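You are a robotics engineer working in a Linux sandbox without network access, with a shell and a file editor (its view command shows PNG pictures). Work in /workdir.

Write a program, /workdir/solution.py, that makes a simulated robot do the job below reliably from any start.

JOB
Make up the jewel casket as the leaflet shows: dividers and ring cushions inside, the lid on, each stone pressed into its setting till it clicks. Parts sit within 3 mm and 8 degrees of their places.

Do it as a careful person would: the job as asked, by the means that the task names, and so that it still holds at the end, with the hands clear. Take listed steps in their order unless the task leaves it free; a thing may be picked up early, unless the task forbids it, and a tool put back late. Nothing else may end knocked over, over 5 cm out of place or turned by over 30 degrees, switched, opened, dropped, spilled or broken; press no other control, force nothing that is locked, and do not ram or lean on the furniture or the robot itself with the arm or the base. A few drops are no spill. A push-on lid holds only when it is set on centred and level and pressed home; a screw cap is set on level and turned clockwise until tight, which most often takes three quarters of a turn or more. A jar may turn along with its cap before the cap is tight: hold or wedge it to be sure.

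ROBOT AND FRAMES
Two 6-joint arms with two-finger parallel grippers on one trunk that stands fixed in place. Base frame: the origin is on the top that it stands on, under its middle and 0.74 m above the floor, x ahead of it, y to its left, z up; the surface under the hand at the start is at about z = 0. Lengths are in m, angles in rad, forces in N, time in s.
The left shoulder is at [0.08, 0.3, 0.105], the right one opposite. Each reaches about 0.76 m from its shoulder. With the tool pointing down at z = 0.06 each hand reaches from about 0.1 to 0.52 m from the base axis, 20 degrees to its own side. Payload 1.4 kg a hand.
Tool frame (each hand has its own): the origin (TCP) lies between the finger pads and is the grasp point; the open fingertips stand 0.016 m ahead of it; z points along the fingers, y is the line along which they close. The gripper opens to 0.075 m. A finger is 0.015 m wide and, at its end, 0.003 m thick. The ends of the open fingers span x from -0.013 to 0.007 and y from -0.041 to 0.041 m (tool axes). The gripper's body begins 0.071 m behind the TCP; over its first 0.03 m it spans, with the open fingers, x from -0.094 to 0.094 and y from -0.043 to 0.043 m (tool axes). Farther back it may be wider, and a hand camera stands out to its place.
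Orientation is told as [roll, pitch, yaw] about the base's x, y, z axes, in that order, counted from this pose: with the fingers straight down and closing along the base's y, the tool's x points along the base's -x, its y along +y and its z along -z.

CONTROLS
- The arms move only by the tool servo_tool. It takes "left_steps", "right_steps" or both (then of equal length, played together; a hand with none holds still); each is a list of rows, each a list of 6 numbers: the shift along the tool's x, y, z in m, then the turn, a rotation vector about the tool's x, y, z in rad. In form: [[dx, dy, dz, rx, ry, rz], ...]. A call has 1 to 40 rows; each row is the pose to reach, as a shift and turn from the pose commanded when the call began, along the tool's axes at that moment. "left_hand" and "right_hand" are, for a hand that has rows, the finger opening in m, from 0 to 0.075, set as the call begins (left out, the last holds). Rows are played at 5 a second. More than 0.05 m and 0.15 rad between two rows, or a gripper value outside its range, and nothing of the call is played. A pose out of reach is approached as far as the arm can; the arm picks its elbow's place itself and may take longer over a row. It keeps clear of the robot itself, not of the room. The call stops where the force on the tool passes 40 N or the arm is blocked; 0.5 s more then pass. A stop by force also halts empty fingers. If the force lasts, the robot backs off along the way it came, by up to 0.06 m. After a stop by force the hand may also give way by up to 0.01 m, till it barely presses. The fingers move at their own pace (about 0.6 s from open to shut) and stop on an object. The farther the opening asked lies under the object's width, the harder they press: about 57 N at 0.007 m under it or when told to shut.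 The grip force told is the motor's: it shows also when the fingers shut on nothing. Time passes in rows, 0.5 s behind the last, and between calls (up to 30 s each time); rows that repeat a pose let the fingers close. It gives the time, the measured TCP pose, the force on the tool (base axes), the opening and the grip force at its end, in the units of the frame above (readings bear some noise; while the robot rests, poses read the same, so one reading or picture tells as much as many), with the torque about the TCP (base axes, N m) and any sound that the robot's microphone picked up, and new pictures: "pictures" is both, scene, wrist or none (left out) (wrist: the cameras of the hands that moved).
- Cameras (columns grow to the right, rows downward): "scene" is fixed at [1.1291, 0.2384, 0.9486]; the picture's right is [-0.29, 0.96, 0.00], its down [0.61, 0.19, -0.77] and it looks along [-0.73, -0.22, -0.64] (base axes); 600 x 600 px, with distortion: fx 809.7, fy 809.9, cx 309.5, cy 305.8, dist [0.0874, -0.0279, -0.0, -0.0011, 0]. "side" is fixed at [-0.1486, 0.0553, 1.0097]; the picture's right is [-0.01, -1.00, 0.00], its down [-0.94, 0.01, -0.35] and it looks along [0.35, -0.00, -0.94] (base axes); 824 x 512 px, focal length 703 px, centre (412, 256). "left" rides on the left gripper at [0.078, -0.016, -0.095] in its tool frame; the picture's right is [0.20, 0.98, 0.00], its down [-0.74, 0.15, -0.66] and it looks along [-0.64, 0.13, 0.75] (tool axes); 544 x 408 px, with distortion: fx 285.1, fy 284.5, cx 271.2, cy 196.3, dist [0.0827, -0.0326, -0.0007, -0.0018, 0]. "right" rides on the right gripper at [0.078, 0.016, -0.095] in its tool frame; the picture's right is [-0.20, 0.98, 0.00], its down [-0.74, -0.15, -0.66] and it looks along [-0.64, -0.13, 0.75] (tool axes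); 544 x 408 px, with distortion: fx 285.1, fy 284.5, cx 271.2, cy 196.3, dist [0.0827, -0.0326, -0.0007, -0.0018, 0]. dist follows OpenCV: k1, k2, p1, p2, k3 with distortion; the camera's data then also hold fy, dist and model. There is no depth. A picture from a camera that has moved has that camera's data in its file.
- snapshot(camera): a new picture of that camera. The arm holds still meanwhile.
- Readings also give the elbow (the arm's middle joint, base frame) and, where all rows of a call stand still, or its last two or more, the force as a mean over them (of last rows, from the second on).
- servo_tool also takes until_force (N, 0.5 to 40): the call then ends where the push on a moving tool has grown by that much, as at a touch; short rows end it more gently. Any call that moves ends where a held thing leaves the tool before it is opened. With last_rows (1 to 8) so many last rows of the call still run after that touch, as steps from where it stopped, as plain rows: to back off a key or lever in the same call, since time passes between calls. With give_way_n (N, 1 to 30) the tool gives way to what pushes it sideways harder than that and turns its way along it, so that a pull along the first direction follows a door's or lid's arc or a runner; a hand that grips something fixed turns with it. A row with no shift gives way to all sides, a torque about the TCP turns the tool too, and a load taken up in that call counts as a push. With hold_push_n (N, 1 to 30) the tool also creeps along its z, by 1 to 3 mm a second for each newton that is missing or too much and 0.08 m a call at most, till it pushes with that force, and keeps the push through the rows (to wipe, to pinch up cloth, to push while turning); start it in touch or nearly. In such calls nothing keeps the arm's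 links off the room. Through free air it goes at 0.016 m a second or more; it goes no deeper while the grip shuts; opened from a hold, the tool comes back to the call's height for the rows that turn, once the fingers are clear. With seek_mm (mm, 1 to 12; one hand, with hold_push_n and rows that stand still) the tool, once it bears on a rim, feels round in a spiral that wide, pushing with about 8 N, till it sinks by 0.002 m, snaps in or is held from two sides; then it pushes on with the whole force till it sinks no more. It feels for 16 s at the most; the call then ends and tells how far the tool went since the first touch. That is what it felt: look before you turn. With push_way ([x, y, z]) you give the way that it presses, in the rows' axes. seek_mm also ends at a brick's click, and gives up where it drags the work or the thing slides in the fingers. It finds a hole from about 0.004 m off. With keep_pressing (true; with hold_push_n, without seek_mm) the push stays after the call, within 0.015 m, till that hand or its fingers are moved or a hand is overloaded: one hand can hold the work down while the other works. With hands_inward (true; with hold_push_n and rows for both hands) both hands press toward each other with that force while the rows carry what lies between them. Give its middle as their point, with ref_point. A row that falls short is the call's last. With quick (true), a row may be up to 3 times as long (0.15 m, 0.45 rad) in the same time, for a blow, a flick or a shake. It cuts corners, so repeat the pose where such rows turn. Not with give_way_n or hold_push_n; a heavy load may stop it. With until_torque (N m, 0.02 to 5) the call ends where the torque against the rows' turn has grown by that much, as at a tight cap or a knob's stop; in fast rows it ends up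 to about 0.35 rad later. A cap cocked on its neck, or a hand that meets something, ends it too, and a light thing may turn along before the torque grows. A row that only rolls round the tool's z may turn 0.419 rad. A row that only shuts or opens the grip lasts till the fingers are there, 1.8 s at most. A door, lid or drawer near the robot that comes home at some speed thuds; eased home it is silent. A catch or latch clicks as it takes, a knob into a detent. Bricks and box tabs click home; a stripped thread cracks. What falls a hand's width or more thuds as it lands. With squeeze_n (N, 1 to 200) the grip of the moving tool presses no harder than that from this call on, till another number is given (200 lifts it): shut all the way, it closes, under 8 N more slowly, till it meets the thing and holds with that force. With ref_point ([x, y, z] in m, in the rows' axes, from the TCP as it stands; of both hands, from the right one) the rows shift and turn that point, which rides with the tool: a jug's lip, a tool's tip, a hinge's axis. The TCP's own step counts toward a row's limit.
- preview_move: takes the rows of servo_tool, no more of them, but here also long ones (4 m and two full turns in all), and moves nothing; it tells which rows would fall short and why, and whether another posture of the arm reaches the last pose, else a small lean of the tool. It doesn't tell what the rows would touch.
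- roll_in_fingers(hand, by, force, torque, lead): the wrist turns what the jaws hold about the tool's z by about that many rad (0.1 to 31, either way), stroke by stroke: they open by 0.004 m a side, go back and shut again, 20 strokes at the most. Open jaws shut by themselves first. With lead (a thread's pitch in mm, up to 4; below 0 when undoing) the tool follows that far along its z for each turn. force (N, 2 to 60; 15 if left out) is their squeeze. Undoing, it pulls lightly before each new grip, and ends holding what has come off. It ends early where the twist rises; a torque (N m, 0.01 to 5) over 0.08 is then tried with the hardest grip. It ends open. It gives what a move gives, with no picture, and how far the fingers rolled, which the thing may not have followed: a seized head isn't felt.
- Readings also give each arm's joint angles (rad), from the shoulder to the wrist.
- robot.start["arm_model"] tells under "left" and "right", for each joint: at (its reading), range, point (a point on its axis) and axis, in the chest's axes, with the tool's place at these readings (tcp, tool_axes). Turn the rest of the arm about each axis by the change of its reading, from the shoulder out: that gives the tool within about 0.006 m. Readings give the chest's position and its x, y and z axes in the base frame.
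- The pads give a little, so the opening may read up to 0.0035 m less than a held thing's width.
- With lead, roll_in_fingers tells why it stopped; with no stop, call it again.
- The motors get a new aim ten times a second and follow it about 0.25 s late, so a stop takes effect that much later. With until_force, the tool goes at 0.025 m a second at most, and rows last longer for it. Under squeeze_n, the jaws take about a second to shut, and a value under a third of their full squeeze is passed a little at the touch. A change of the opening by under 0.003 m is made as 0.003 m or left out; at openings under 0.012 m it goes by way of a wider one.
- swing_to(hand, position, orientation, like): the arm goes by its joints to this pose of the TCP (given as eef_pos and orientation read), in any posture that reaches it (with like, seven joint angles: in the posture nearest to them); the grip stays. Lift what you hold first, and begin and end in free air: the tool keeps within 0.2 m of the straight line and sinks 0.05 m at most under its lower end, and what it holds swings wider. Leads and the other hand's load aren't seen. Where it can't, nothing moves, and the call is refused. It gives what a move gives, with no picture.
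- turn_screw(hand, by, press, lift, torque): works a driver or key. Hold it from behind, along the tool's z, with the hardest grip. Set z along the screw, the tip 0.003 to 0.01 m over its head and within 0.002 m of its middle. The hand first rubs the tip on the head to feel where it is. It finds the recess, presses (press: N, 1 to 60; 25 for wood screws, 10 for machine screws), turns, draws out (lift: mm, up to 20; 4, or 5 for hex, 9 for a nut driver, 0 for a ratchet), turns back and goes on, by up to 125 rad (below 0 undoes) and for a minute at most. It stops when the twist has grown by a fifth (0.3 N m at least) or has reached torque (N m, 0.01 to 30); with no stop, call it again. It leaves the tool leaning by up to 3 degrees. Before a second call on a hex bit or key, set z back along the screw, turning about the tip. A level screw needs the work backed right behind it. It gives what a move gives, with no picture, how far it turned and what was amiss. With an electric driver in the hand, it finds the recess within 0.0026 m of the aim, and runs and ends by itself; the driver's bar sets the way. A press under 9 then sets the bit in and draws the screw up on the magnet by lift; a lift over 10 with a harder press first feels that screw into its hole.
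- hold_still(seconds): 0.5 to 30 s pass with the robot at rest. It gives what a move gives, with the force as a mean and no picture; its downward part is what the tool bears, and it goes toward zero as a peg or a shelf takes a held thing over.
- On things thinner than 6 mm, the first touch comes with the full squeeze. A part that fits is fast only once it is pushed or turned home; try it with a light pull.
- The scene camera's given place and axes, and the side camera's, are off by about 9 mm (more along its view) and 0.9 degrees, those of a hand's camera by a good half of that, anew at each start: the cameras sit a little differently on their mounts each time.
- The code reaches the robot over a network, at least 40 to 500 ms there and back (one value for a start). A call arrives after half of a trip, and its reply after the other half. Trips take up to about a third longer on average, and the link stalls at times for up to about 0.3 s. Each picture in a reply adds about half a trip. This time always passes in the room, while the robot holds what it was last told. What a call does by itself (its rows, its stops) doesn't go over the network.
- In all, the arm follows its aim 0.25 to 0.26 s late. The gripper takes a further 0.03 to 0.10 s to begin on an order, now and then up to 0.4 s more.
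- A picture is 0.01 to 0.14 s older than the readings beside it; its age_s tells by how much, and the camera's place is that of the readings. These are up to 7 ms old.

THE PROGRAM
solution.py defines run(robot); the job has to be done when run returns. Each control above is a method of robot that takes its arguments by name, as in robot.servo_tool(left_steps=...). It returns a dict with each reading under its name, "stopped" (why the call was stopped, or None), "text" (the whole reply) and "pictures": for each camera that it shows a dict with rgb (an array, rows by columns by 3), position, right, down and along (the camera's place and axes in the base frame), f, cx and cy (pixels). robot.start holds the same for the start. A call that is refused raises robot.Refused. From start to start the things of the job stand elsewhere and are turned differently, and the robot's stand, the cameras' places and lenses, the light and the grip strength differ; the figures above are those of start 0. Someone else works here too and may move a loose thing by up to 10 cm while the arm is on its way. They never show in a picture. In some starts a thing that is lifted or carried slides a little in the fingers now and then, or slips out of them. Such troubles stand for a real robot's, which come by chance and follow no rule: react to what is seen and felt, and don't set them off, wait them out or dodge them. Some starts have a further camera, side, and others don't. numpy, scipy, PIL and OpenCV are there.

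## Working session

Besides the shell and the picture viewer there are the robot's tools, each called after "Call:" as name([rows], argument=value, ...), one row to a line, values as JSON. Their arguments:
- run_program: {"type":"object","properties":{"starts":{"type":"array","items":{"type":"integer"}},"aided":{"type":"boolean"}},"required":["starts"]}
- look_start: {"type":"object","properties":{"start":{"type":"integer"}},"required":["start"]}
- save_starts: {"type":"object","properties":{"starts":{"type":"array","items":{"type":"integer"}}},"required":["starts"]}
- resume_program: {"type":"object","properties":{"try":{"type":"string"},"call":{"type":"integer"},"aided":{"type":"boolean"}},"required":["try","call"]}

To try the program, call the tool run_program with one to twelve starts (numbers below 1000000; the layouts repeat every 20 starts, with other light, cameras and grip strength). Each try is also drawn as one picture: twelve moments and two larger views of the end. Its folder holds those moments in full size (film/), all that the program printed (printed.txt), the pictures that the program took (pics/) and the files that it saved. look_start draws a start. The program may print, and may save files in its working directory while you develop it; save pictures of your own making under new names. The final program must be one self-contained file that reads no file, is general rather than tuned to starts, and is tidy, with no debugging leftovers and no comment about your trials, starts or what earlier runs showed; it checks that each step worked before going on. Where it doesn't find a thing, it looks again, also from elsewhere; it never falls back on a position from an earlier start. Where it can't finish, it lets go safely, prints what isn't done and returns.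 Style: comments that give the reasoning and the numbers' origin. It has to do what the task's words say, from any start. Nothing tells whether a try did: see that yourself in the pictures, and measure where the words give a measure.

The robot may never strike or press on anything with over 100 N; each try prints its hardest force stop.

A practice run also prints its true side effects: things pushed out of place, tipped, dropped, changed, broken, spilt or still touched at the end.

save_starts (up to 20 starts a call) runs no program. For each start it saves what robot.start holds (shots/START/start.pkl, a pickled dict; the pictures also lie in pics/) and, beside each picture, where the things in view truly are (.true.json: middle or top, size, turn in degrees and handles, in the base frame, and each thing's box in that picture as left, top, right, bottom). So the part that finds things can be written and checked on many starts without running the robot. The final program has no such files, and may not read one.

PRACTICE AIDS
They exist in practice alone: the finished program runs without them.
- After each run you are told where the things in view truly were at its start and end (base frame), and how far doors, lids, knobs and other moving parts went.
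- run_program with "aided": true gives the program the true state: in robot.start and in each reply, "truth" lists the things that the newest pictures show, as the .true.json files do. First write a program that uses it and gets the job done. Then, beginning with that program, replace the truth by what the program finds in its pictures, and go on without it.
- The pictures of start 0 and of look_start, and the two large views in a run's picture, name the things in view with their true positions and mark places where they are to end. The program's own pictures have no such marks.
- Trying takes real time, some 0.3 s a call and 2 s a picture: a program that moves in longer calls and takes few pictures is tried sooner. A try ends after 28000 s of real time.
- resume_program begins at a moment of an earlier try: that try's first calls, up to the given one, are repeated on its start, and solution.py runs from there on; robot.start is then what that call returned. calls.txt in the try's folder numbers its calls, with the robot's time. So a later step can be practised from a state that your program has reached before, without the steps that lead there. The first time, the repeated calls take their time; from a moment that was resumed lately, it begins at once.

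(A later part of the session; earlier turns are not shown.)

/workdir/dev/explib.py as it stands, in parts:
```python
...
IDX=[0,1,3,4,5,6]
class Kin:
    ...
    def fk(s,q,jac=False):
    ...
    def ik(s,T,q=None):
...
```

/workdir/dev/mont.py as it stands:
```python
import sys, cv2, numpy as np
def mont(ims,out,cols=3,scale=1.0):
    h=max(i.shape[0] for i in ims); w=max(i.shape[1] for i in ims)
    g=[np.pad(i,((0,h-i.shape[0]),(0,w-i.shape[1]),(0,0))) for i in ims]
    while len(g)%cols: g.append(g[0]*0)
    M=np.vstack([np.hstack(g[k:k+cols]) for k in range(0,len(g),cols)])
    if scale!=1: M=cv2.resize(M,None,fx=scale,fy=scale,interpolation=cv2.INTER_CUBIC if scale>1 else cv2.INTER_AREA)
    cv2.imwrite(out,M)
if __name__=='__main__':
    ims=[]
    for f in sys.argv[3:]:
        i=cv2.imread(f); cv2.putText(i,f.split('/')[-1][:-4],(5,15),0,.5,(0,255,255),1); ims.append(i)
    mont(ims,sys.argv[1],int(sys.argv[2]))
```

View /workdir/tmp/m.png

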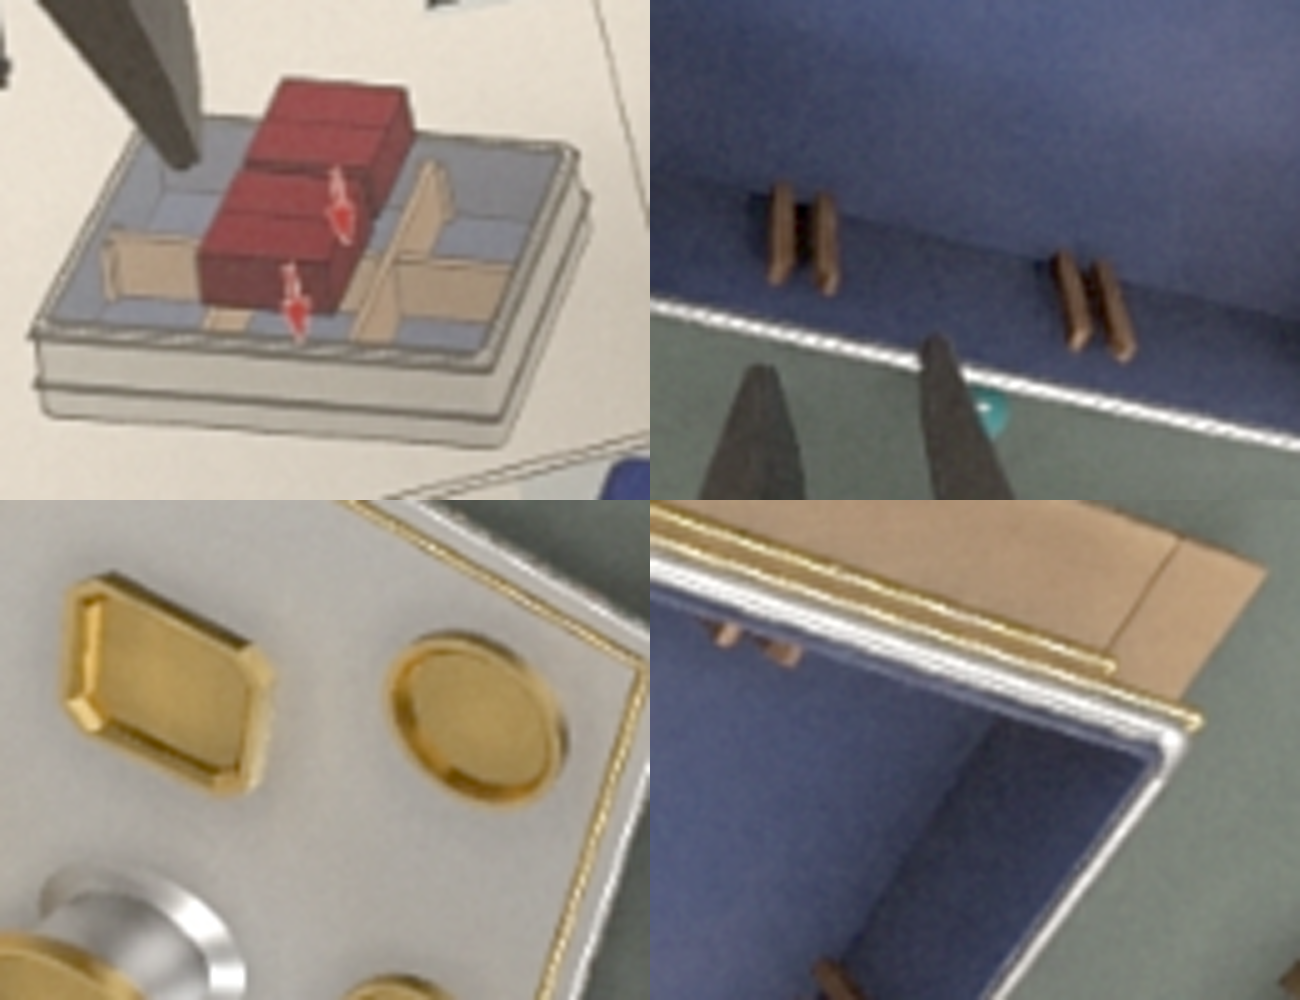

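```bash
cd /workdir; cat > dev/geo.py <<'E'
import numpy as np, cv2, pickle
from scipy.spatial.transform import Rotation as Rot
from scipy.optimize import least_squares
def camT(c):
    C=np.eye(4);C[:3,:3]=Rot.from_matrix(np.c_[c['right'],c['down'],c['along']]).as_matrix();C[:3,3]=c['position'];return C
def proj(c,C,P):
    X=(np.asarray(P,float)-C[:3,3])@C[:3,:3]; z=np.maximum(X[...,2],1e-3); x=X[...,0]/z;y=X[...,1]/z
    k1,k2,p1,p2,k3=c.get('dist',[0]*5); r2=np.minimum(x*x+y*y,2.0); k=1+k1*r2+k2*r2*r2
    return np.stack([c['f']*(x*k+2*p1*x*y+p2*(r2+2*x*x))+c['cx'],c.get('fy',c['f'])*(y*k+p1*(r2+2*y*y)+2*p2*x*y)+c['cy']],-1)
def dT(v):
    T=np.eye(4);T[:3,:3]=cv2.Rodrigues(np.asarray(v[3:],float))[0];T[:3,3]=v[:3];return T
def logT(T): return np.r_[T[:3,3],Rot.from_matrix(T[:3,:3]).as_rotvec()]
def corners(t):
    s=np.array(t['size'])/2; g=np.array([[a,b,c] for a in(-1,1) for b in(-1,1) for c in(-1,1)])*s
    return g@Rot.from_euler('z',t['yaw'],degrees=True).as_matrix().T+t['centre']
def ortho(c,C,z,x0,x1,y0,y1,res=.0005,img=None):
    xs=np.arange(x1,x0,-res);ys=np.arange(y1,y0,-res)
    P=np.stack([*np.meshgrid(xs,ys,indexing='ij'),np.full((len(xs),len(ys)),z)],-1)
    u=proj(c,C,P).astype('float32')
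    return cv2.remap(c['rgb'] if img is None else img,u[...,0],u[...,1],cv2.INTER_CUBIC)
def coarse(c,tr):
    C0=camT(c);H,W=c['rgb'].shape[:2]
    def res(v):
        C=C0@dT(v);r=[]
        for t in tr:
            if 'leaf' in t['name'] or 'cush' in t['name'] or 'box' not in t: continue
            b=np.array(t['box'],float)
            if 'stone' in t['name']:
                if min(b[0],b[1])>1 and b[2]<W-2 and b[3]<H-2: r+=list(proj(c,C,t['centre'])-(b[:2]+b[2:])/2)
            elif min(b[0],b[1])>1 and b[2]<W-2 and b[3]<H-2:
                u=proj(c,C,corners(t)); r+=list((np.r_[u.min(0),u.max(0)]-b)*(1 if 'div' in t['name'] else .3))
        return np.r_[r,v[:3]/.01,v[3:]/.06]
    s=least_squares(res,np.zeros(6),loss='soft_l1',x_scale=[.01]*3+[.05]*3)
    return C0@dT(s.x),s.fun[:-6]
E
cat > tmp/c.py <<'E'
import sys;sys.path.insert(0,'/workdir/dev')
from geo import *
L=pickle.load(open('runs/004_start0/log.pkl','rb'))
np.set_printoptions(suppress=True,linewidth=200)
for n,k,o in L:
    if n.endswith('rand'):
        h=list(o['pictures'])[0];c=o['pictures'][h]
        C,r=coarse(c,o['truth']);C0=camT(c)
        if len(r)>=12: print(h,len(r),np.median(abs(r)).round(1),((C-C0)[:3,3]*1000).round(1),np.degrees(Rot.from_matrix(C[:3,:3]@C0[:3,:3].T).as_rotvec()).round(1),np.round(o[h+'_joint angles'],2))
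print(L[5][2]['truth'][:2])
E
python3 tmp/c.py
```

```text
[{'name': 'long divider', 'centre': [0.18, 0.202, 0.023], 'size': [0.127, 0.003, 0.022], 'yaw': -90.0, 'tilt': 0, 'foot_top_z': [0.012, 0.034]}, {'name': 'short divider', 'centre': [0.275, 0.137, 0.023], 'size': [0.083, 0.003, 0.022], 'yaw': 0.0, 'tilt': 0, 'foot_top_z': [0.012, 0.034]}]
```

```bash
cd /workdir; cat > tmp/c.py <<'E'
import sys;sys.path.insert(0,'/workdir/dev')
from geo import *
from mont import mont
L=pickle.load(open('runs/004_start0/log.pkl','rb'))
P=[(list(o['pictures'])[0],o) for n,k,o in L if n.endswith('rand')]
ims=[]
for i in (1,4,7,12,28,31,35,40):
    h,o=P[i];c=o['pictures'][h];C=camT(c)
    im=np.ascontiguousarray(c['rgb'][:,:,::-1])
    for t in L[0][2]['truth']+[dict(name='b',centre=[.265,.002,.029],size=[.136,.092,.034],yaw=90)]:
        if 'leaf' in t['name']: continue
        u=proj(c,C,corners(t)[[1,3,7,5]])
        cv2.polylines(im,[np.round(u*8).astype('int32')],True,(0,255,255),1,cv2.LINE_AA,3)
    cv2.putText(im,f'{i}',(5,15),0,.5,(0,255,255),1); ims.append(im[:300])
mont(ims,'tmp/m.png',2)
E
python3 tmp/c.py
```

```text
(no output)
```

View /workdir/tmp/m.png

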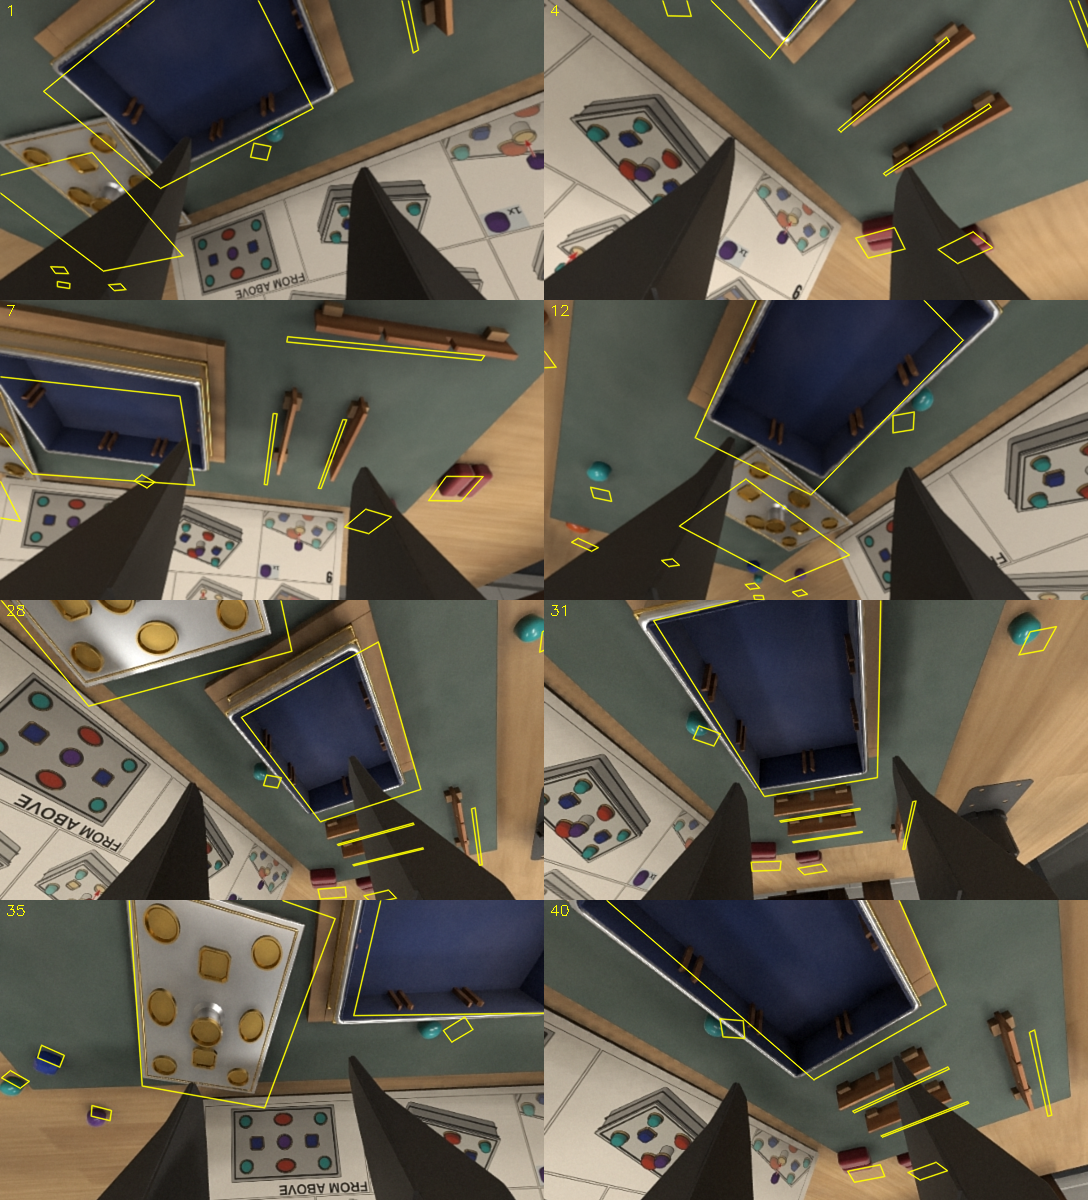

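```bash
cd /workdir; cat > tmp/c.py <<'E'
import sys;sys.path.insert(0,'/workdir/dev')
from geo import *
from explib import Kin,IDX,pose
from mont import mont
np.set_printoptions(suppress=True,linewidth=200)
L=pickle.load(open('runs/004_start0/log.pkl','rb'))
TR={}
for n,k,o in L:
    for t in o.get('truth',[]): TR[(t['name'],tuple(t['centre']))]=t
TR=list(TR.values())
def blobs(c):
    im=cv2.GaussianBlur(c['rgb'],(0,0),.7).astype(float)+4;l=np.log(im);a=l[...,0]-l[...,1];b=l[...,2]-l[...,1]
    out=[]
    for name,m in (('turq',(a<-.45)&(b>-.25)&(b<.2)),('lapis',(b>.75)),('carn',(a>.8)&(b<-.35))):
        n,lab,st,ce=cv2.connectedComponentsWithStats(m.astype('uint8'))
        for i in range(1,n):
            x,y,w,h,A=st[i]
            if 60<A<1500 and x>1 and y>1 and x+w<543 and .6<w/h<1.6 and y<230: out.append((name,np.array([x+w/2-.5,y+h/2-.5])))
    return out
res={}
for h in ('left','right'):
    K=Kin(L[0][2]['arm_model'][h]);D=[]
    for n,k,o in L:
        if n.endswith(('rand','base')) and h in o['pictures']:
            c=o['pictures'][h];q=np.array(o[h+'_joint angles'])[IDX];C=camT(c);M=np.linalg.inv(K.fk(q))@C
            D.append((c,q,M,blobs(c)))
    def cam(v,d): return K.fk(d[1]+v[:6])@d[2]@dT(v[6:])
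    v=np.zeros(12)
    for gate in (55,30,15,8):
        A=[]
        for d in D:
            C=cam(v,d)
            for nm,u in d[3]:
                T=[t['centre'] for t in TR if nm in t['name']];e=np.linalg.norm(proj(d[0],C,T)-u,axis=1)
                if e.min()<gate: A.append((d,T[e.argmin()],u))
        f=lambda v:np.r_[np.concatenate([proj(d[0],cam(v,d),P)-u for d,P,u in A]),v[:6]/.05,v[6:9]/.004,v[9:]/.01]
        s=least_squares(f,v,loss='soft_l1',x_scale=.01);v=s.x
        print(h,len(A),np.median(abs(s.fun[:-12])).round(2),np.degrees(v[:6]).round(2),(v[6:9]*1000).round(1),np.degrees(v[9:]).round(2))
    res[h]=[(d[0],d[1],cam(v,d)) for d in D]
pickle.dump((res,TR),open('tmp/init0.pkl','wb'))
ims=[]
for h,i in (('left',7),('right',2),('right',9),('left',1)):
    c,q,C=res[h][i]
    ims.append(ortho(c,C,.012,.12,.40,-.32,.34,.0007)[:,:,::-1])
mont(ims,'tmp/m.png',2)
E
python3 tmp/c.py
```

```text
left 28 0.9 [ 1.11 -1.08  1.41 -2.83 -0.09  3.07] [-0.9 -2.4  7. ] [-1.3   0.18  0.09]
left 28 0.9 [ 1.11 -1.08  1.41 -2.83 -0.09  3.07] [-0.9 -2.4  7. ] [-1.3   0.18  0.09]
left 28 0.9 [ 1.11 -1.08  1.41 -2.83 -0.09  3.07] [-0.9 -2.4  7. ] [-1.3   0.18  0.09]
left 28 0.9 [ 1.11 -1.08  1.41 -2.83 -0.09  3.07] [-0.9 -2.4  7. ] [-1.3   0.18  0.09]
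right 29 1.28 [ 0.5   0.12  1.13 -2.4  -1.9   0.57] [ 1.  -2.3 -9.7] [-0.55 -0.28 -0.29]
right 29 1.28 [ 0.5   0.12  1.13 -2.4  -1.9   0.57] [ 1.  -2.3 -9.7] [-0.55 -0.28 -0.29]
right 29 1.28 [ 0.5   0.12  1.13 -2.4  -1.9   0.57] [ 1.  -2.3 -9.7] [-0.55 -0.28 -0.29]
right 28 1.33 [ 0.44  0.15  1.13 -2.43 -2.    0.47] [ 0.9 -2.5 -9.7] [-0.58 -0.26 -0.29]
```

View /workdir/tmp/m.png

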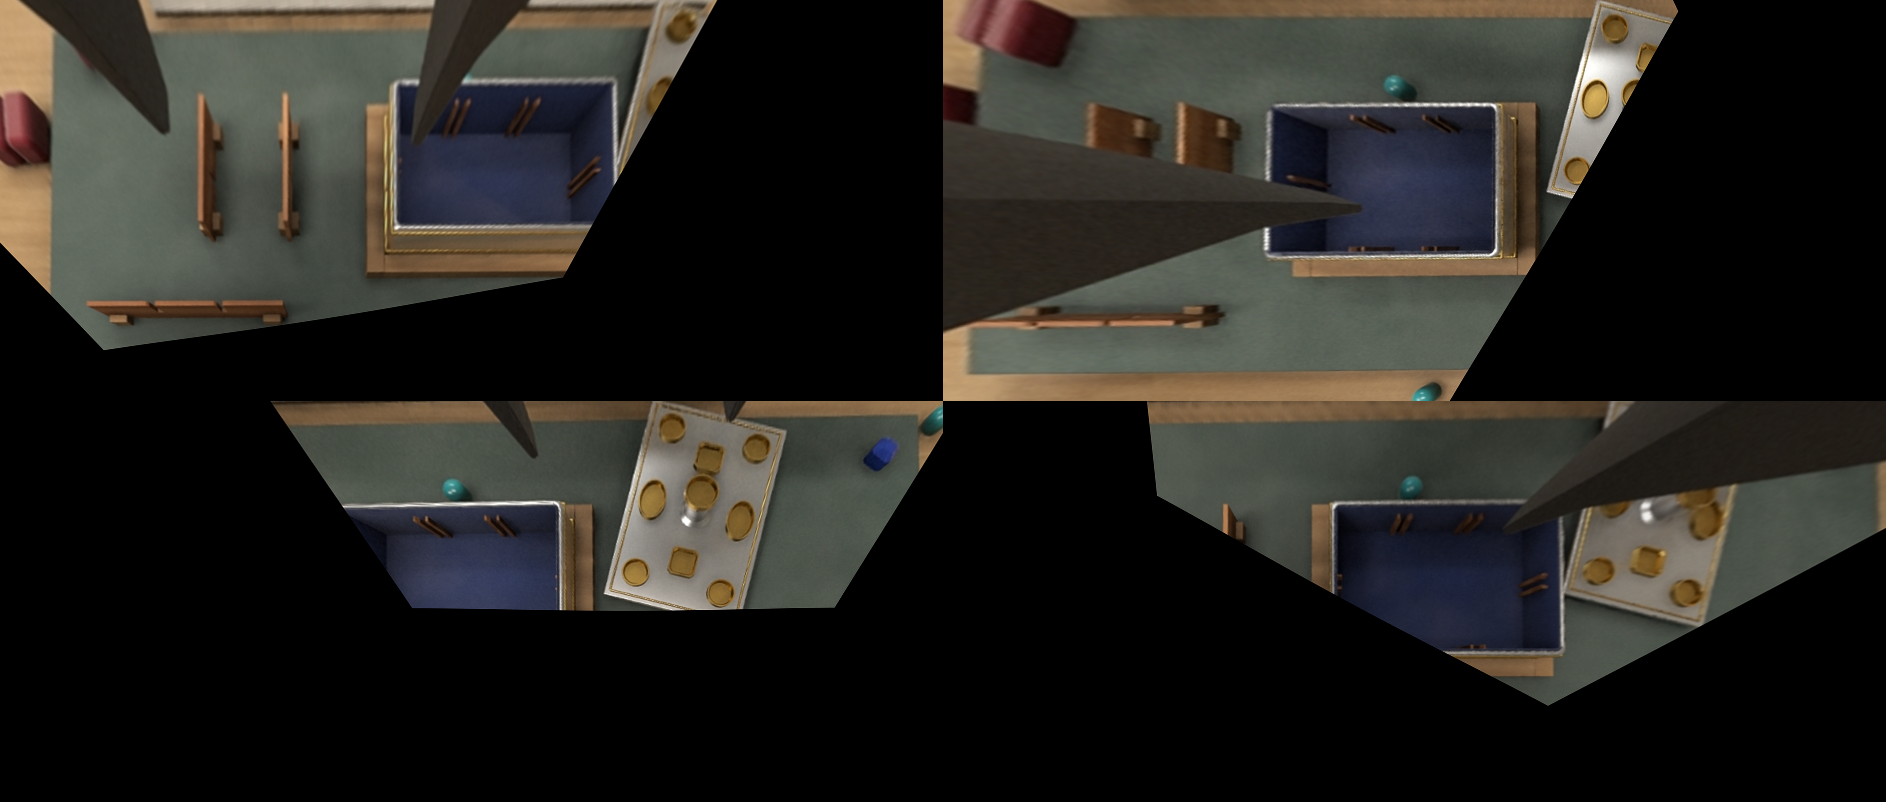

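```bash
cd /workdir; cat > dev/edge.py <<'E'
from geo import *
def box(x0,x1,y0,y1,z0,z1): return np.array([[x,y,z] for x in(x0,x1) for y in(y0,y1) for z in(z0,z1)],float)
def hull_samples(c,C,V,sp=4):
    X=(V-C[:3,3])@C[:3,:3]
    # hull as seen along the direction to the solid's middle
    d=V.mean(0)-C[:3,3]
    W=V-C[:3,3]; 
    if W[:,2].max()<-.005: xy=W[:,:2]/-W[:,2:]
    else: return None
    idx=cv2.convexHull((xy*1000).astype('float32'),returnPoints=False)[:,0]
    A=idx;B=np.roll(idx,-1)
    L=np.linalg.norm(V[A]-V[B],axis=1);dist=np.linalg.norm((V[A]+V[B])/2-C[:3,3],axis=1)
    cum=np.r_[0,np.cumsum(L/dist*c['f'])];s=np.arange(sp/2,cum[-1],sp);k=np.searchsorted(cum,s)-1;t=(s-cum[k])/(cum[k+1]-cum[k])
    a,b=A[k],B[k];P=V[a]*(1-t[:,None])+V[b]*t[:,None]
    u=proj(c,C,P);tg=proj(c,C,P+(V[b]-V[a])/L[k,None]*1e-4)-u;n=np.c_[tg[:,1],-tg[:,0]];n/=np.linalg.norm(n,axis=1)[:,None]+1e-12
    inw=proj(c,C,P+(V.mean(0)-P)*1e-3)-u; n*=-np.sign((n*inw).sum(1))[:,None]
    X=(P-C[:3,3])@C[:3,:3]
    ok=(X[:,2]>.02)&(u[:,0]>4)&(u[:,0]<539)&(u[:,1]>4)&(u[:,1]<400)&(np.hypot(X[:,0],X[:,1])<1.35*X[:,2])
    return a[ok],b[ok],t[ok],u[ok],n[ok],P[ok]
def hidden(P,eye,V):
    lo,hi=V.min(0)+2e-4,V.max(0)-2e-4;d=eye-P;d[np.abs(d)<1e-9]=1e-9
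    t0=(lo-P)/d;t1=(hi-P)/d;tn=np.minimum(t0,t1).max(1);tf=np.maximum(t0,t1).min(1)
    return (tf>np.maximum(tn,0))&(tn<1)
def match(img,cue,u,n,R,thr):
    ts=np.arange(-R-3,R+3.01,.5);g=u[:,None]+n[:,None]*ts[:,None];tg=np.c_[-n[:,1],n[:,0]][:,None]
    pr=sum(cv2.remap(img,(g+tg*k).astype('float32'),None,cv2.INTER_LINEAR,borderMode=cv2.BORDER_REPLICATE) for k in(-1,0,1))/3
    ph=cue(pr);ker=np.array([1,2,2,1,0,-1,-2,-2,-1])/6
    sc=cv2.filter2D(ph.astype('float32'),-1,ker[None])[:,6:-6];t=ts[6:-6]
    k=(sc*(1-.4*(t/(R+1))**2)).argmax(1);i=np.arange(len(u));st=sc[i,k];kk=k+6
    w=pr[i[:,None],kk[:,None]+np.arange(-6,7)]
    ci=w[:,1:4].mean(1);co=w[:,-4:-1].mean(1)
    d=ci/ci.sum(1,keepdims=True)-co/co.sum(1,keepdims=True)
    # linear cue that is blind to brightness changes of either side's mean colour
    m=ci/np.linalg.norm(ci,axis=1,keepdims=True)+co/np.linalg.norm(co,axis=1,keepdims=True);m/=np.linalg.norm(m,axis=1,keepdims=True)
    e=ci-co;e=e-.7*m*(e*m).sum(1,keepdims=True)
    s=(w*e[:,None]).sum(2);gr=np.maximum(s[:,:-1]-s[:,1:],0)**2*np.hanning(14)[1:-1]
    off=t[k]+(gr*(np.arange(12)-5.5)*.5).sum(1)/(gr.sum(1)+1e-9)
    return off,(st>thr)&(k>0)&(k<len(t)-1),ci,co
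lg=lambda p:np.log(p+6)
CUE=dict(wood=lambda p:lg(p[...,0])-lg(p[...,1]),green=lambda p:lg(p[...,1])-lg(p[...,0]),blue=lambda p:lg(p[...,2])-lg(p[...,0]),brown=lambda p:lg(p[...,0])-lg(p[...,2]),gold=lambda p:lg(p[...,0]*.5+p[...,1]*.5)-lg(p[...,2]),bright=lambda p:lg(p[...,0]))
E
cat > dev/ba.py <<'E'
import sys;sys.path.insert(0,'/workdir/dev')
from edge import *
from mont import mont
from scipy.sparse import lil_matrix
np.set_printoptions(suppress=True,linewidth=200)
res,TR=pickle.load(open('tmp/init0.pkl','rb'))
L=pickle.load(open('runs/004_start0/log.pkl','rb'))
G=dict(mx0=-126,mx1=118,my0=-302,my1=302,fx=59,fy=81,fz=18,ix=42.5,iy=64.5,iz=46,cx=0,cy=0,cyaw=0,rs=22.5,rg=2,rw=2,rd=3,rz=34,wx=42,wy=64,floor=16,
 lx=52,ly=-150,lyaw=165,lz=19,bz=22,tx=52,ty=30,tr=8.7,oy=30,oa=12.7,ob=8.7,sx=32,sr=8.7,sc=3,kr=9.7,kz=43,kh=3,lhx=69,lhy=47,lt=2)
def ring(a,b,n=32): t=np.arange(n)*2*np.pi/n; return np.c_[a*np.cos(t),b*np.sin(t)]
def prism(xy,z0,z1): return np.r_[np.c_[xy,np.full(len(xy),z0)],np.c_[xy,np.full(len(xy),z1)]]
def model(g):
    S=[]
    S.append(('mat','green',box(g['mx0'],g['mx1'],g['my0'],g['my1'],11.999,12)))
    S.append(('frame','wood',box(-g['fx'],g['fx'],-g['fy'],g['fy'],12,g['fz'])))
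    Rz=Rot.from_euler('z',g['cyaw'],degrees=True).as_matrix();cas=lambda V:V@Rz.T+[g['cx'],g['cy'],0]
    S.append(('open','blue',cas(box(-g['ix'],g['ix'],-g['iy'],g['iy'],g['iz']-.001,g['iz']))))
    for s in(-1,1):
        for k in(-1,1):
            a,b=k*g['rg'],k*(g['rg']+g['rw'])
            S.append(('rib','brown',cas(box(a,b,s*g['wy'],s*(g['wy']-g['rd']),g['floor'],g['rz']))))
            for j in(-1,1): S.append(('rib','brown',cas(box(s*g['wx'],s*(g['wx']-g['rd']),j*g['rs']+a,j*g['rs']+b,g['floor'],g['rz']))))
    S.append(('div','wood',box(-86.5,-83.5,200-63.5,200+63.5,12,34)))
    for y in(135,190):S.append(('div','wood',box(10-41.5,10+41.5,y-1.5,y+1.5,12,34)))
    Rl=Rot.from_euler('z',g['lyaw'],degrees=True).as_matrix();lid=lambda V:V@Rl.T+[g['lx'],g['ly'],0]
    r=g['sr'];c=g['sc'];sq=np.array([[a*(r-c*k),b*(r-c*(1-k))] for a in(-1,1) for b in(-1,1) for k in(0,1)])
    for s in(-1,1):
        for k in(-1,1): S.append(('bez','gold',lid(prism(ring(g['tr'],g['tr'])+[s*g['tx'],k*g['ty']],g['lz'],g['bz']))))
        S.append(('bez','gold',lid(prism(ring(g['oa'],g['ob'])+[0,s*g['oy']],g['lz'],g['bz']))))
        S.append(('bez','gold',lid(prism(sq+[s*g['sx'],0],g['lz'],g['bz']))))
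    S.append(('knob','gold',lid(prism(ring(g['kr'],g['kr']),g['kz']-g['kh'],g['kz']))))
    S.append(('lid','bright',lid(box(-g['lhx'],g['lhx'],-g['lhy'],g['lhy'],g['lz']-g['lt'],g['lz']))))
    return [(n,c,V*.001+[.265,.002,0]) for n,c,V in S]
def fmask(h):
    ims=np.array([c['rgb'] for c,q,C in res[h]]).astype(float).mean(3)
    m=(np.percentile(ims,85,axis=0)<62);m[:120]=0;m[330:]=1
    return cv2.dilate(m.astype('uint8'),np.ones((11,11)))
FM={h:fmask(h) for h in res}
PIC=[(h,c,q,C) for h in res for c,q,C in res[h]]
def assoc(h,c,C,S,R,skip=()):
    img=c['rgb'].astype('float32');out=[];body=box(.265-.047,.265+.047,.002-.069,.002+.069,.012,.046)
    off0=np.cumsum([0]+[len(V) for _,_,V in S])
    for k,(nm,cue,V) in enumerate(S):
        if nm in skip: continue
        s=hull_samples(c,C,V,3 if nm in('rib','bez','knob') else 6)
        if s is None or not len(s[0]): continue
        a,b,t,u,n,P=s;ok=FM[h][u[:,1].astype(int),u[:,0].astype(int)]==0
        if nm=='rib':
            w=(.046-P[:,2])/(C[2,3]-P[:,2]);Q=P+(C[:3,3]-P)*w[:,None];ok&=(abs(Q[:,0]-.265)<.041)&(abs(Q[:,1]-.002)<.063)
        elif nm!='open': ok&=~hidden(P,C[:3,3],body)
        for j,(n2,_,V2) in enumerate(S):
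            if j!=k and n2 in('rib','div','knob'): ok&=~hidden(P,C[:3,3],V2)
        ok&=np.linalg.norm(P-C[:3,3],axis=1)<(.4 if nm=='mat' else .22 if nm=='rib' else .3)
        if not ok.any(): continue
        a,b,t,u,n=a[ok],b[ok],t[ok],u[ok],n[ok]
        off,good,ci,co=match(img,CUE[cue],u,n,min(R,3) if nm=='rib' else R,.1)
        if nm in('frame','div','lid'): good&=CUE['green'](co)>-.02
        if nm=='mat': good&=(CUE['green'](ci)>0)&(CUE['green'](co)<-.1)
        out.append((a[good]+off0[k],b[good]+off0[k],t[good],(u+n*off[:,None])[good],n[good],np.full(good.sum(),k)))
    return [np.concatenate(x) for x in zip(*out)]
def resid(c,C,VV,A):
    a,b,t,u,n,k=A;return ((proj(c,C,VV[a]*(1-t[:,None])+VV[b]*t[:,None])-u)*n).sum(1)
def run(G,Cs,free,R,skip=(),it=3,pr=(.003,.01)):
    S=model(G);AS=[assoc(h,c,C,S,R,skip) for (h,c,q,_),C in zip(PIC,Cs)]
    for _ in range(it):
        VV=np.concatenate([V for _,_,V in model(G)]);dV=[np.concatenate([V for _,_,V in model({**G,k:G[k]+.01})]) for k in free]
        nf=len(free);H=np.eye(nf)/3**2;g=np.zeros(nf);keep=[];allr=[]
        for (h,c,q,C0),C,A in zip(PIC,Cs,AS):
            r=resid(c,C,VV,A);w=1/(1+(r/(R/4))**2)/1.0;allr.append(r)
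            Jp=np.stack([(resid(c,C@dT(e*1e-5),VV,A)-r)/1e-5 for e in np.eye(6)],1)
            Jg=np.stack([(resid(c,C,v,A)-r)/.01 for v in dV],1) if nf else np.zeros((len(r),0))
            W=np.diag(1/np.repeat(pr,3)**2);Hp=Jp.T@(Jp*w[:,None])+W;gp=Jp.T@(w*r)+W@logT(np.linalg.inv(C0)@C);B=Jp.T@(Jg*w[:,None]);Hi=np.linalg.inv(Hp)
            H+=Jg.T@(Jg*w[:,None])-B.T@Hi@B;g+=Jg.T@(w*r)-B.T@Hi@gp;keep.append((Hi,gp,B))
        d=-np.linalg.solve(H,g) if nf else np.zeros(0)
        G={**G,**{k:G[k]+x for k,x in zip(free,d)}};Cs=[C@dT(-Hi@(gp+B@d)) for C,(Hi,gp,B) in zip(Cs,keep)]
    r=np.concatenate(allr);kk=np.concatenate([A[5] for A in AS]);nm=np.array([s[0] for s in S])[kk]
    print(R,{str(n):(int((nm==n).sum()),round(float(np.median(abs(r[nm==n]))),2)) for n in sorted(set(nm))})
    return G,Cs,[k[0] for k in keep],AS
def draw(G,Cs,AS,ids,s=1.5):
    ims=[]
    for i in ids:
        h,c,q,_=PIC[i];im=cv2.resize(np.ascontiguousarray(c['rgb'][:280,:,::-1]),None,fx=s,fy=s,interpolation=cv2.INTER_CUBIC)
        for nm,cue,V in model(G):
            x=hull_samples(c,Cs[i],V,3)
            if x:
                for u in x[3]: cv2.circle(im,tuple(np.round((u+.5)*s-.5).astype(int).tolist()),0,(0,255,255))
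        ims.append(im)
    mont(ims,'tmp/m.png',2)
if __name__=='__main__':
    Cs=[p[3] for p in PIC]
    f1=['mx0','mx1','my0','my1','fx','fy','ix','iy','lx','ly','lyaw','tx','ty','oy','sx']
    for R in(12,8,6,4): G,Cs,Cov,AS=run(G,Cs,f1,R,('rib','knob'))
    f2=[k for k in G if k not in('floor','wx','wy')]
    for R in(4,3,3,2,2,2): G,Cs,Cov,AS=run(G,Cs,f2,R,pr=(.01,.03))
    print({k:round(float(v),2) for k,v in G.items()})
    pickle.dump((G,Cs,Cov,[(h,q,camT(c)) for h,c,q,_ in PIC]),open('tmp/ba0.pkl','wb'))
    draw(G,Cs,AS,[7,12,36,53])
E
time python3 dev/ba.py
```

```text
12 {'bez': (3363, 0.52), 'div': (1434, 0.41), 'frame': (2145, 0.59), 'lid': (1171, 0.53), 'mat': (3483, 0.2), 'open': (3532, 1.09)}
8 {'bez': (3322, 0.38), 'div': (1429, 0.34), 'frame': (2078, 0.58), 'lid': (1153, 0.49), 'mat': (3449, 0.21), 'open': (3550, 0.81)}
6 {'bez': (3333, 0.37), 'div': (1341, 0.32), 'frame': (2053, 0.58), 'lid': (1160, 0.46), 'mat': (3457, 0.19), 'open': (3543, 0.67)}
4 {'bez': (3333, 0.34), 'div': (1298, 0.3), 'frame': (1971, 0.49), 'lid': (1158, 0.43), 'mat': (3448, 0.17), 'open': (3493, 0.51)}
4 {'bez': (3331, 0.26), 'div': (1299, 0.21), 'frame': (1949, 0.25), 'knob': (470, 0.35), 'lid': (1156, 0.22), 'mat': (3450, 0.14), 'open': (3486, 0.49), 'rib': (1938, 0.78)}
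3 {'bez': (3417, 0.23), 'div': (1298, 0.2), 'frame': (2205, 0.18), 'knob': (483, 0.28), 'lid': (1178, 0.19), 'mat': (3448, 0.11), 'open': (3444, 0.42), 'rib': (2287, 0.59)}
3 {'bez': (3435, 0.23), 'div': (1307, 0.19), 'frame': (2225, 0.17), 'knob': (488, 0.28), 'lid': (1186, 0.19), 'mat': (3458, 0.11), 'open': (3415, 0.42), 'rib': (2556, 0.45)}
2 {'bez': (3397, 0.22), 'div': (1283, 0.17), 'frame': (2230, 0.15), 'knob': (483, 0.24), 'lid': (1188, 0.17), 'mat': (3460, 0.1), 'open': (3088, 0.33), 'rib': (2661, 0.34)}
2 {'bez': (3400, 0.22), 'div': (1276, 0.17), 'frame': (2228, 0.16), 'knob': (484, 0.27), 'lid': (1188, 0.17), 'mat': (3459, 0.1), 'open': (3113, 0.32), 'rib': (2751, 0.31)}
2 {'bez': (3406, 0.22), 'div': (1274, 0.17), 'frame': (2231, 0.16), 'knob': (484, 0.26), 'lid': (1185, 0.17), 'mat': (3462, 0.1), 'open': (3095, 0.31), 'rib': (2778, 0.29)}
{'mx0': -124.84, 'mx1': 123.38, 'my0': -309.25, 'my1': 308.57, 'fx': 58.3, 'fy': 80.36, 'fz': 21.16, 'ix': 44.86, 'iy': 66.88, 'iz': 43.4, 'cx': -0.0, 'cy': 0.04, 'cyaw': 0.05, 'rs': 22.04, 'rg': 2.04, 'rw': 2.42, 'rd': 3.11, 'rz': 37.5, 'wx': 42.0, 'wy': 64.0, 'floor': 16.0, 'lx': 51.92, 'ly': -150.18, 'lyaw': 165.32, 'lz': 20.46, 'bz': 23.75, 'tx': 49.92, 'ty': 28.97, 'tr': 8.61, 'oy': 29.96, 'oa': 12.57, 'ob': 8.61, 'sx': 35.94, 'sr': 8.64, 'sc': 2.4, 'kr': 9.54, 'kz': 41.79, 'kh': 3.38, 'lhx': 68.01, 'lhy': 46.65, 'lt': 1.52}
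real	0m13.458s
user	0m13.015s
sys	0m0.432s
```

View /workdir/tmp/m.png

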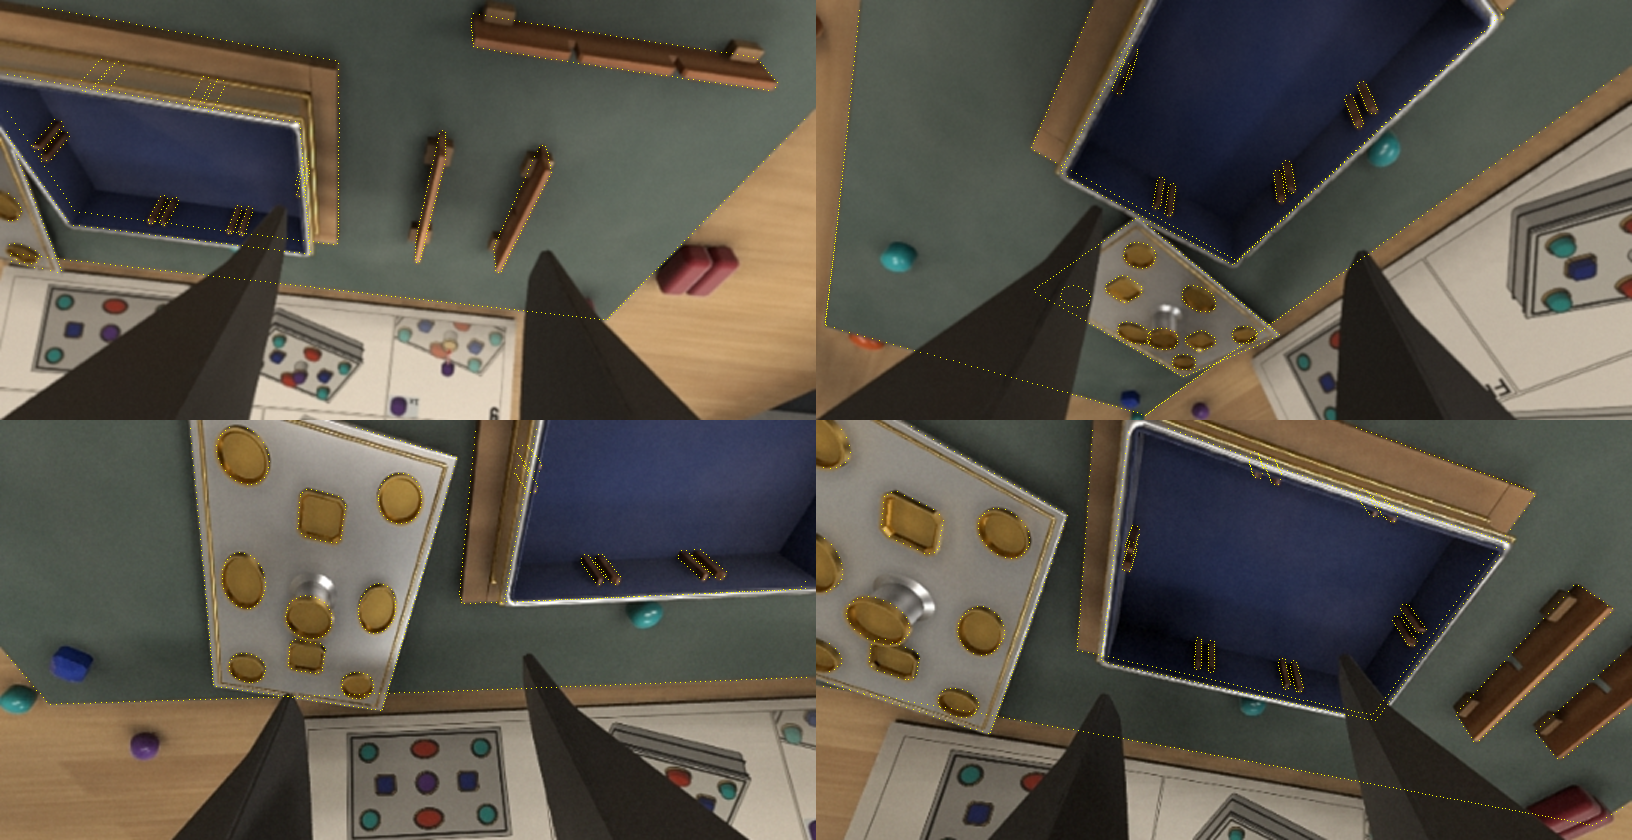

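```bash
cd /workdir; cat > dev/errm.py <<'E'
import sys;sys.path.insert(0,'/workdir/dev')
from geo import *
from explib import Kin,IDX,pose
np.set_printoptions(suppress=True,linewidth=200)
G,Cs,Cov,meta=pickle.load(open('tmp/ba0.pkl','rb'))
L=pickle.load(open('runs/004_start0/log.pkl','rb'))
def grav(K,q):
    # link masses (kg) at the joints' points; the hand's at the roll axis
    T=np.eye(4);A=[];P=[]
    for k in range(6):
        A.append(T[:3,:3]@K.a[k]);P.append(T[:3,:3]@K.p[k]+T[:3,3])
        E=np.eye(4);E[:3,:3]=cv2.Rodrigues(K.a[k]*(q[k]-K.q0[k]))[0];E[:3,3]=K.p[k]-E[:3,:3]@K.p[k];T=T@E
    F=T@K.M
    ms=[(1,1.15,(P[1]+P[2])/2),(2,.7,P[2]*.45+P[3]*.55),(3,.45,P[4]),(4,.37,P[5]),(5,.75,F[:3,3]+F[:3,:3]@[-.035,0,-.1])]
    return np.array([sum(A[j]@np.cross(p-P[j],[0,0,-9.81*m]) for i,m,p in ms if i>=j) for j in range(6)])
if __name__=='__main__':
  for h in('left','right'):
    K=Kin(L[0][2]['arm_model'][h]);D=[(q,Cr,C,cv) for (hh,q,Cr),C,cv in zip(meta,Cs,Cov) if hh==h]
    M=np.linalg.inv(K.fk(D[0][0]))@D[0][1];M=M@dT(np.mean([logT(np.linalg.inv(K.fk(d[0])@M)@d[1]) for d in D],0))
    Q=np.array([K.ik(d[1]@np.linalg.inv(M),d[0])[0] for d in D]);TQ=np.array([grav(K,q) for q in Q]);DIR=np.sign(np.diff(Q,axis=0,prepend=Q[:1]))
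    print(h,'q noise',np.std(Q-[d[0] for d in D],0).round(4))
    def fit(feat,name):
        nf=feat.shape[2]
        def rr(v): return [logT(np.linalg.inv(d[2])@K.fk(q+f@v[6:].reshape(nf,6).T@np.zeros(0) if 0 else q+(f*v[6:].reshape(nf,6).T).sum(1))@M@dT(v[:6])) for d,q,f in zip(D,Q,feat)]
        Ws=[np.linalg.cholesky(np.linalg.inv(d[3]*1+np.diag([.0003]*3+[.001]*3)**2)).T for d in D]
        f=lambda v:np.r_[np.concatenate([W@r for W,r in zip(Ws,rr(v))]),v[:3]/.006,v[3:6]/.01,v[6:]/.05]
        s=least_squares(f,np.zeros(6+6*nf),x_scale=.01,loss='soft_l1',f_scale=2);v=s.x;r=np.array(rr(v))
        tip=np.linalg.inv(M)[:3,3];rt=r[:,:3]+np.cross(r[:,3:],tip)
        print(name,'cost',round(s.cost),'tcp mm',(1.48*np.median(abs(rt),0)*1000).round(2),'deg',np.degrees(1.48*np.median(abs(r[:,3:]),0)).round(2),'mount',(v[:3]*1000).round(1),np.degrees(v[3:6]).round(2));print(np.degrees(v[6:].reshape(nf,6)).round(2))
        return v
    one=np.ones_like(Q)
    fit(one[...,None],'offs')
    fit(np.stack([one,TQ],2),'flex')
    fit(np.stack([one,TQ,np.tanh(TQ/.05)],2),'flex+play')
    fit(np.stack([one,TQ,np.tanh(TQ/.05),DIR],2),'+dir')
    fit(np.stack([one,TQ,np.tanh(TQ/.05),DIR,Q-Q.mean(0)],2),'+gain')
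    print('tq',TQ.mean(0).round(2),TQ.std(0).round(2))
E
time python3 dev/errm.py
```

```text
left q noise [0.0011 0.0007 0.0011 0.0007 0.0006 0.001 ]
offs cost 585 tcp mm [1.64 1.73 1.26] deg [0.32 0.35 0.25] mount [-4.   3.2  4.2] [-0.64  0.31  0.18]
[[ 1.85 -1.79  2.74 -3.83  1.31  3.74]]
flex cost 448 tcp mm [2.06 0.7  0.76] deg [0.26 0.38 0.26] mount [-3.9  3.3  5.3] [-0.49  0.41  0.26]
[[ 1.88 -3.68  4.36 -3.98  1.17  3.74]
 [ 0.    0.22 -0.28  0.77  0.86  4.83]]
flex+play cost 437 tcp mm [1.82 0.65 0.65] deg [0.25 0.4  0.29] mount [-3.7  3.6  5.1] [-0.47  0.39  0.24]
[[ 1.92 -1.84  2.33 -4.06  1.23  3.8 ]
 [-0.    0.22 -0.33  0.79 -1.5   0.06]
 [-0.   -1.84  2.33  0.01  0.27  0.49]]
+dir cost 405 tcp mm [1.38 0.77 0.94] deg [0.17 0.29 0.33] mount [-3.4  4.4  4.4] [-0.46  0.36  0.21]
[[ 1.96 -1.68  2.65 -4.28  1.29  3.84]
 [ 0.    0.17 -0.42  0.38 -2.57  0.01]
 [ 0.   -1.68  2.65  0.09  0.34  0.16]
 [-0.03 -0.06 -0.15 -0.07 -0.03 -0.11]]
+gain cost 352 tcp mm [1.44 0.92 0.98] deg [0.18 0.32 0.24] mount [-3.6  1.1  7.6] [-0.6   0.34  0.19]
[[ 1.92 -2.47  2.95 -3.19  1.33  3.82]
 [-0.    0.44 -0.77  0.35 -4.23  0.07]
 [-0.   -2.47  2.95  0.23  0.32  0.44]
 [-0.07 -0.19 -0.3  -0.05 -0.07 -0.16]
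 [ 0.79 -1.04  0.79 -0.86 -1.59 -0.03]]
tq [ 0.    6.55  4.97  0.16  0.03 -0.  ] [0.   1.43 0.2  0.18 0.08 0.01]
right q noise [0.0008 0.0013 0.0015 0.0009 0.0007 0.0006]
offs cost 700 tcp mm [1.76 1.91 1.81] deg [0.23 0.34 0.38] mount [ 0.   1.6 -9.5] [ 0.26 -0.04  0.04]
[[ 1.28 -1.52  3.31 -4.09 -0.85  1.6 ]]
flex cost 578 tcp mm [1.7  1.38 1.24] deg [0.32 0.31 0.31] mount [-0.2 -1.7 -6. ] [ 0.25 -0.05  0.03]
[[ 1.28 -3.12  3.39 -3.14 -0.88  1.56]
 [ 0.    0.21 -0.2   0.52  4.43  8.95]]
flex+play cost 558 tcp mm [1.83 1.32 1.17] deg [0.34 0.32 0.26] mount [-0.3 -1.4 -6.8] [ 0.26 -0.07  0.01]
[[ 1.3  -1.49  1.78 -3.33 -0.89  1.59]
 [-0.    0.2  -0.22  0.22 -1.29  0.08]
 [-0.   -1.49  1.78  0.16  0.49  0.76]]
+dir cost 534 tcp mm [1.52 1.23 1.17] deg [0.26 0.34 0.29] mount [-0.2 -1.4 -6.6] [ 0.18 -0.08  0.01]
[[ 1.27 -1.57  1.94 -3.3  -0.95  1.55]
 [-0.    0.22 -0.28  0.26 -0.33  0.09]
 [ 0.   -1.57  1.94  0.17  0.4   0.88]
 [-0.07 -0.05 -0.   -0.   -0.12 -0.07]]
+gain cost 458 tcp mm [1.16 0.9  1.2 ] deg [0.25 0.26 0.31] mount [-0.1 -1.3 -7.1] [ 0.03 -0.04  0.04]
[[ 1.22 -3.59  3.75 -3.35 -1.02  1.53]
 [ 0.    0.83 -1.    0.33 -3.21  0.08]
 [ 0.   -3.59  3.75  0.18  0.33  1.01]
 [-0.19  0.   -0.    0.   -0.11 -0.02]
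 [ 1.42 -4.71 -0.19 -0.77 -1.84 -0.11]]
tq [ 0.    6.79  5.06  0.24 -0.01  0.  ] [0.   1.26 0.22 0.22 0.07 0.01]
real	0m19.181s
user	0m19.211s
sys	0m0.088s
```

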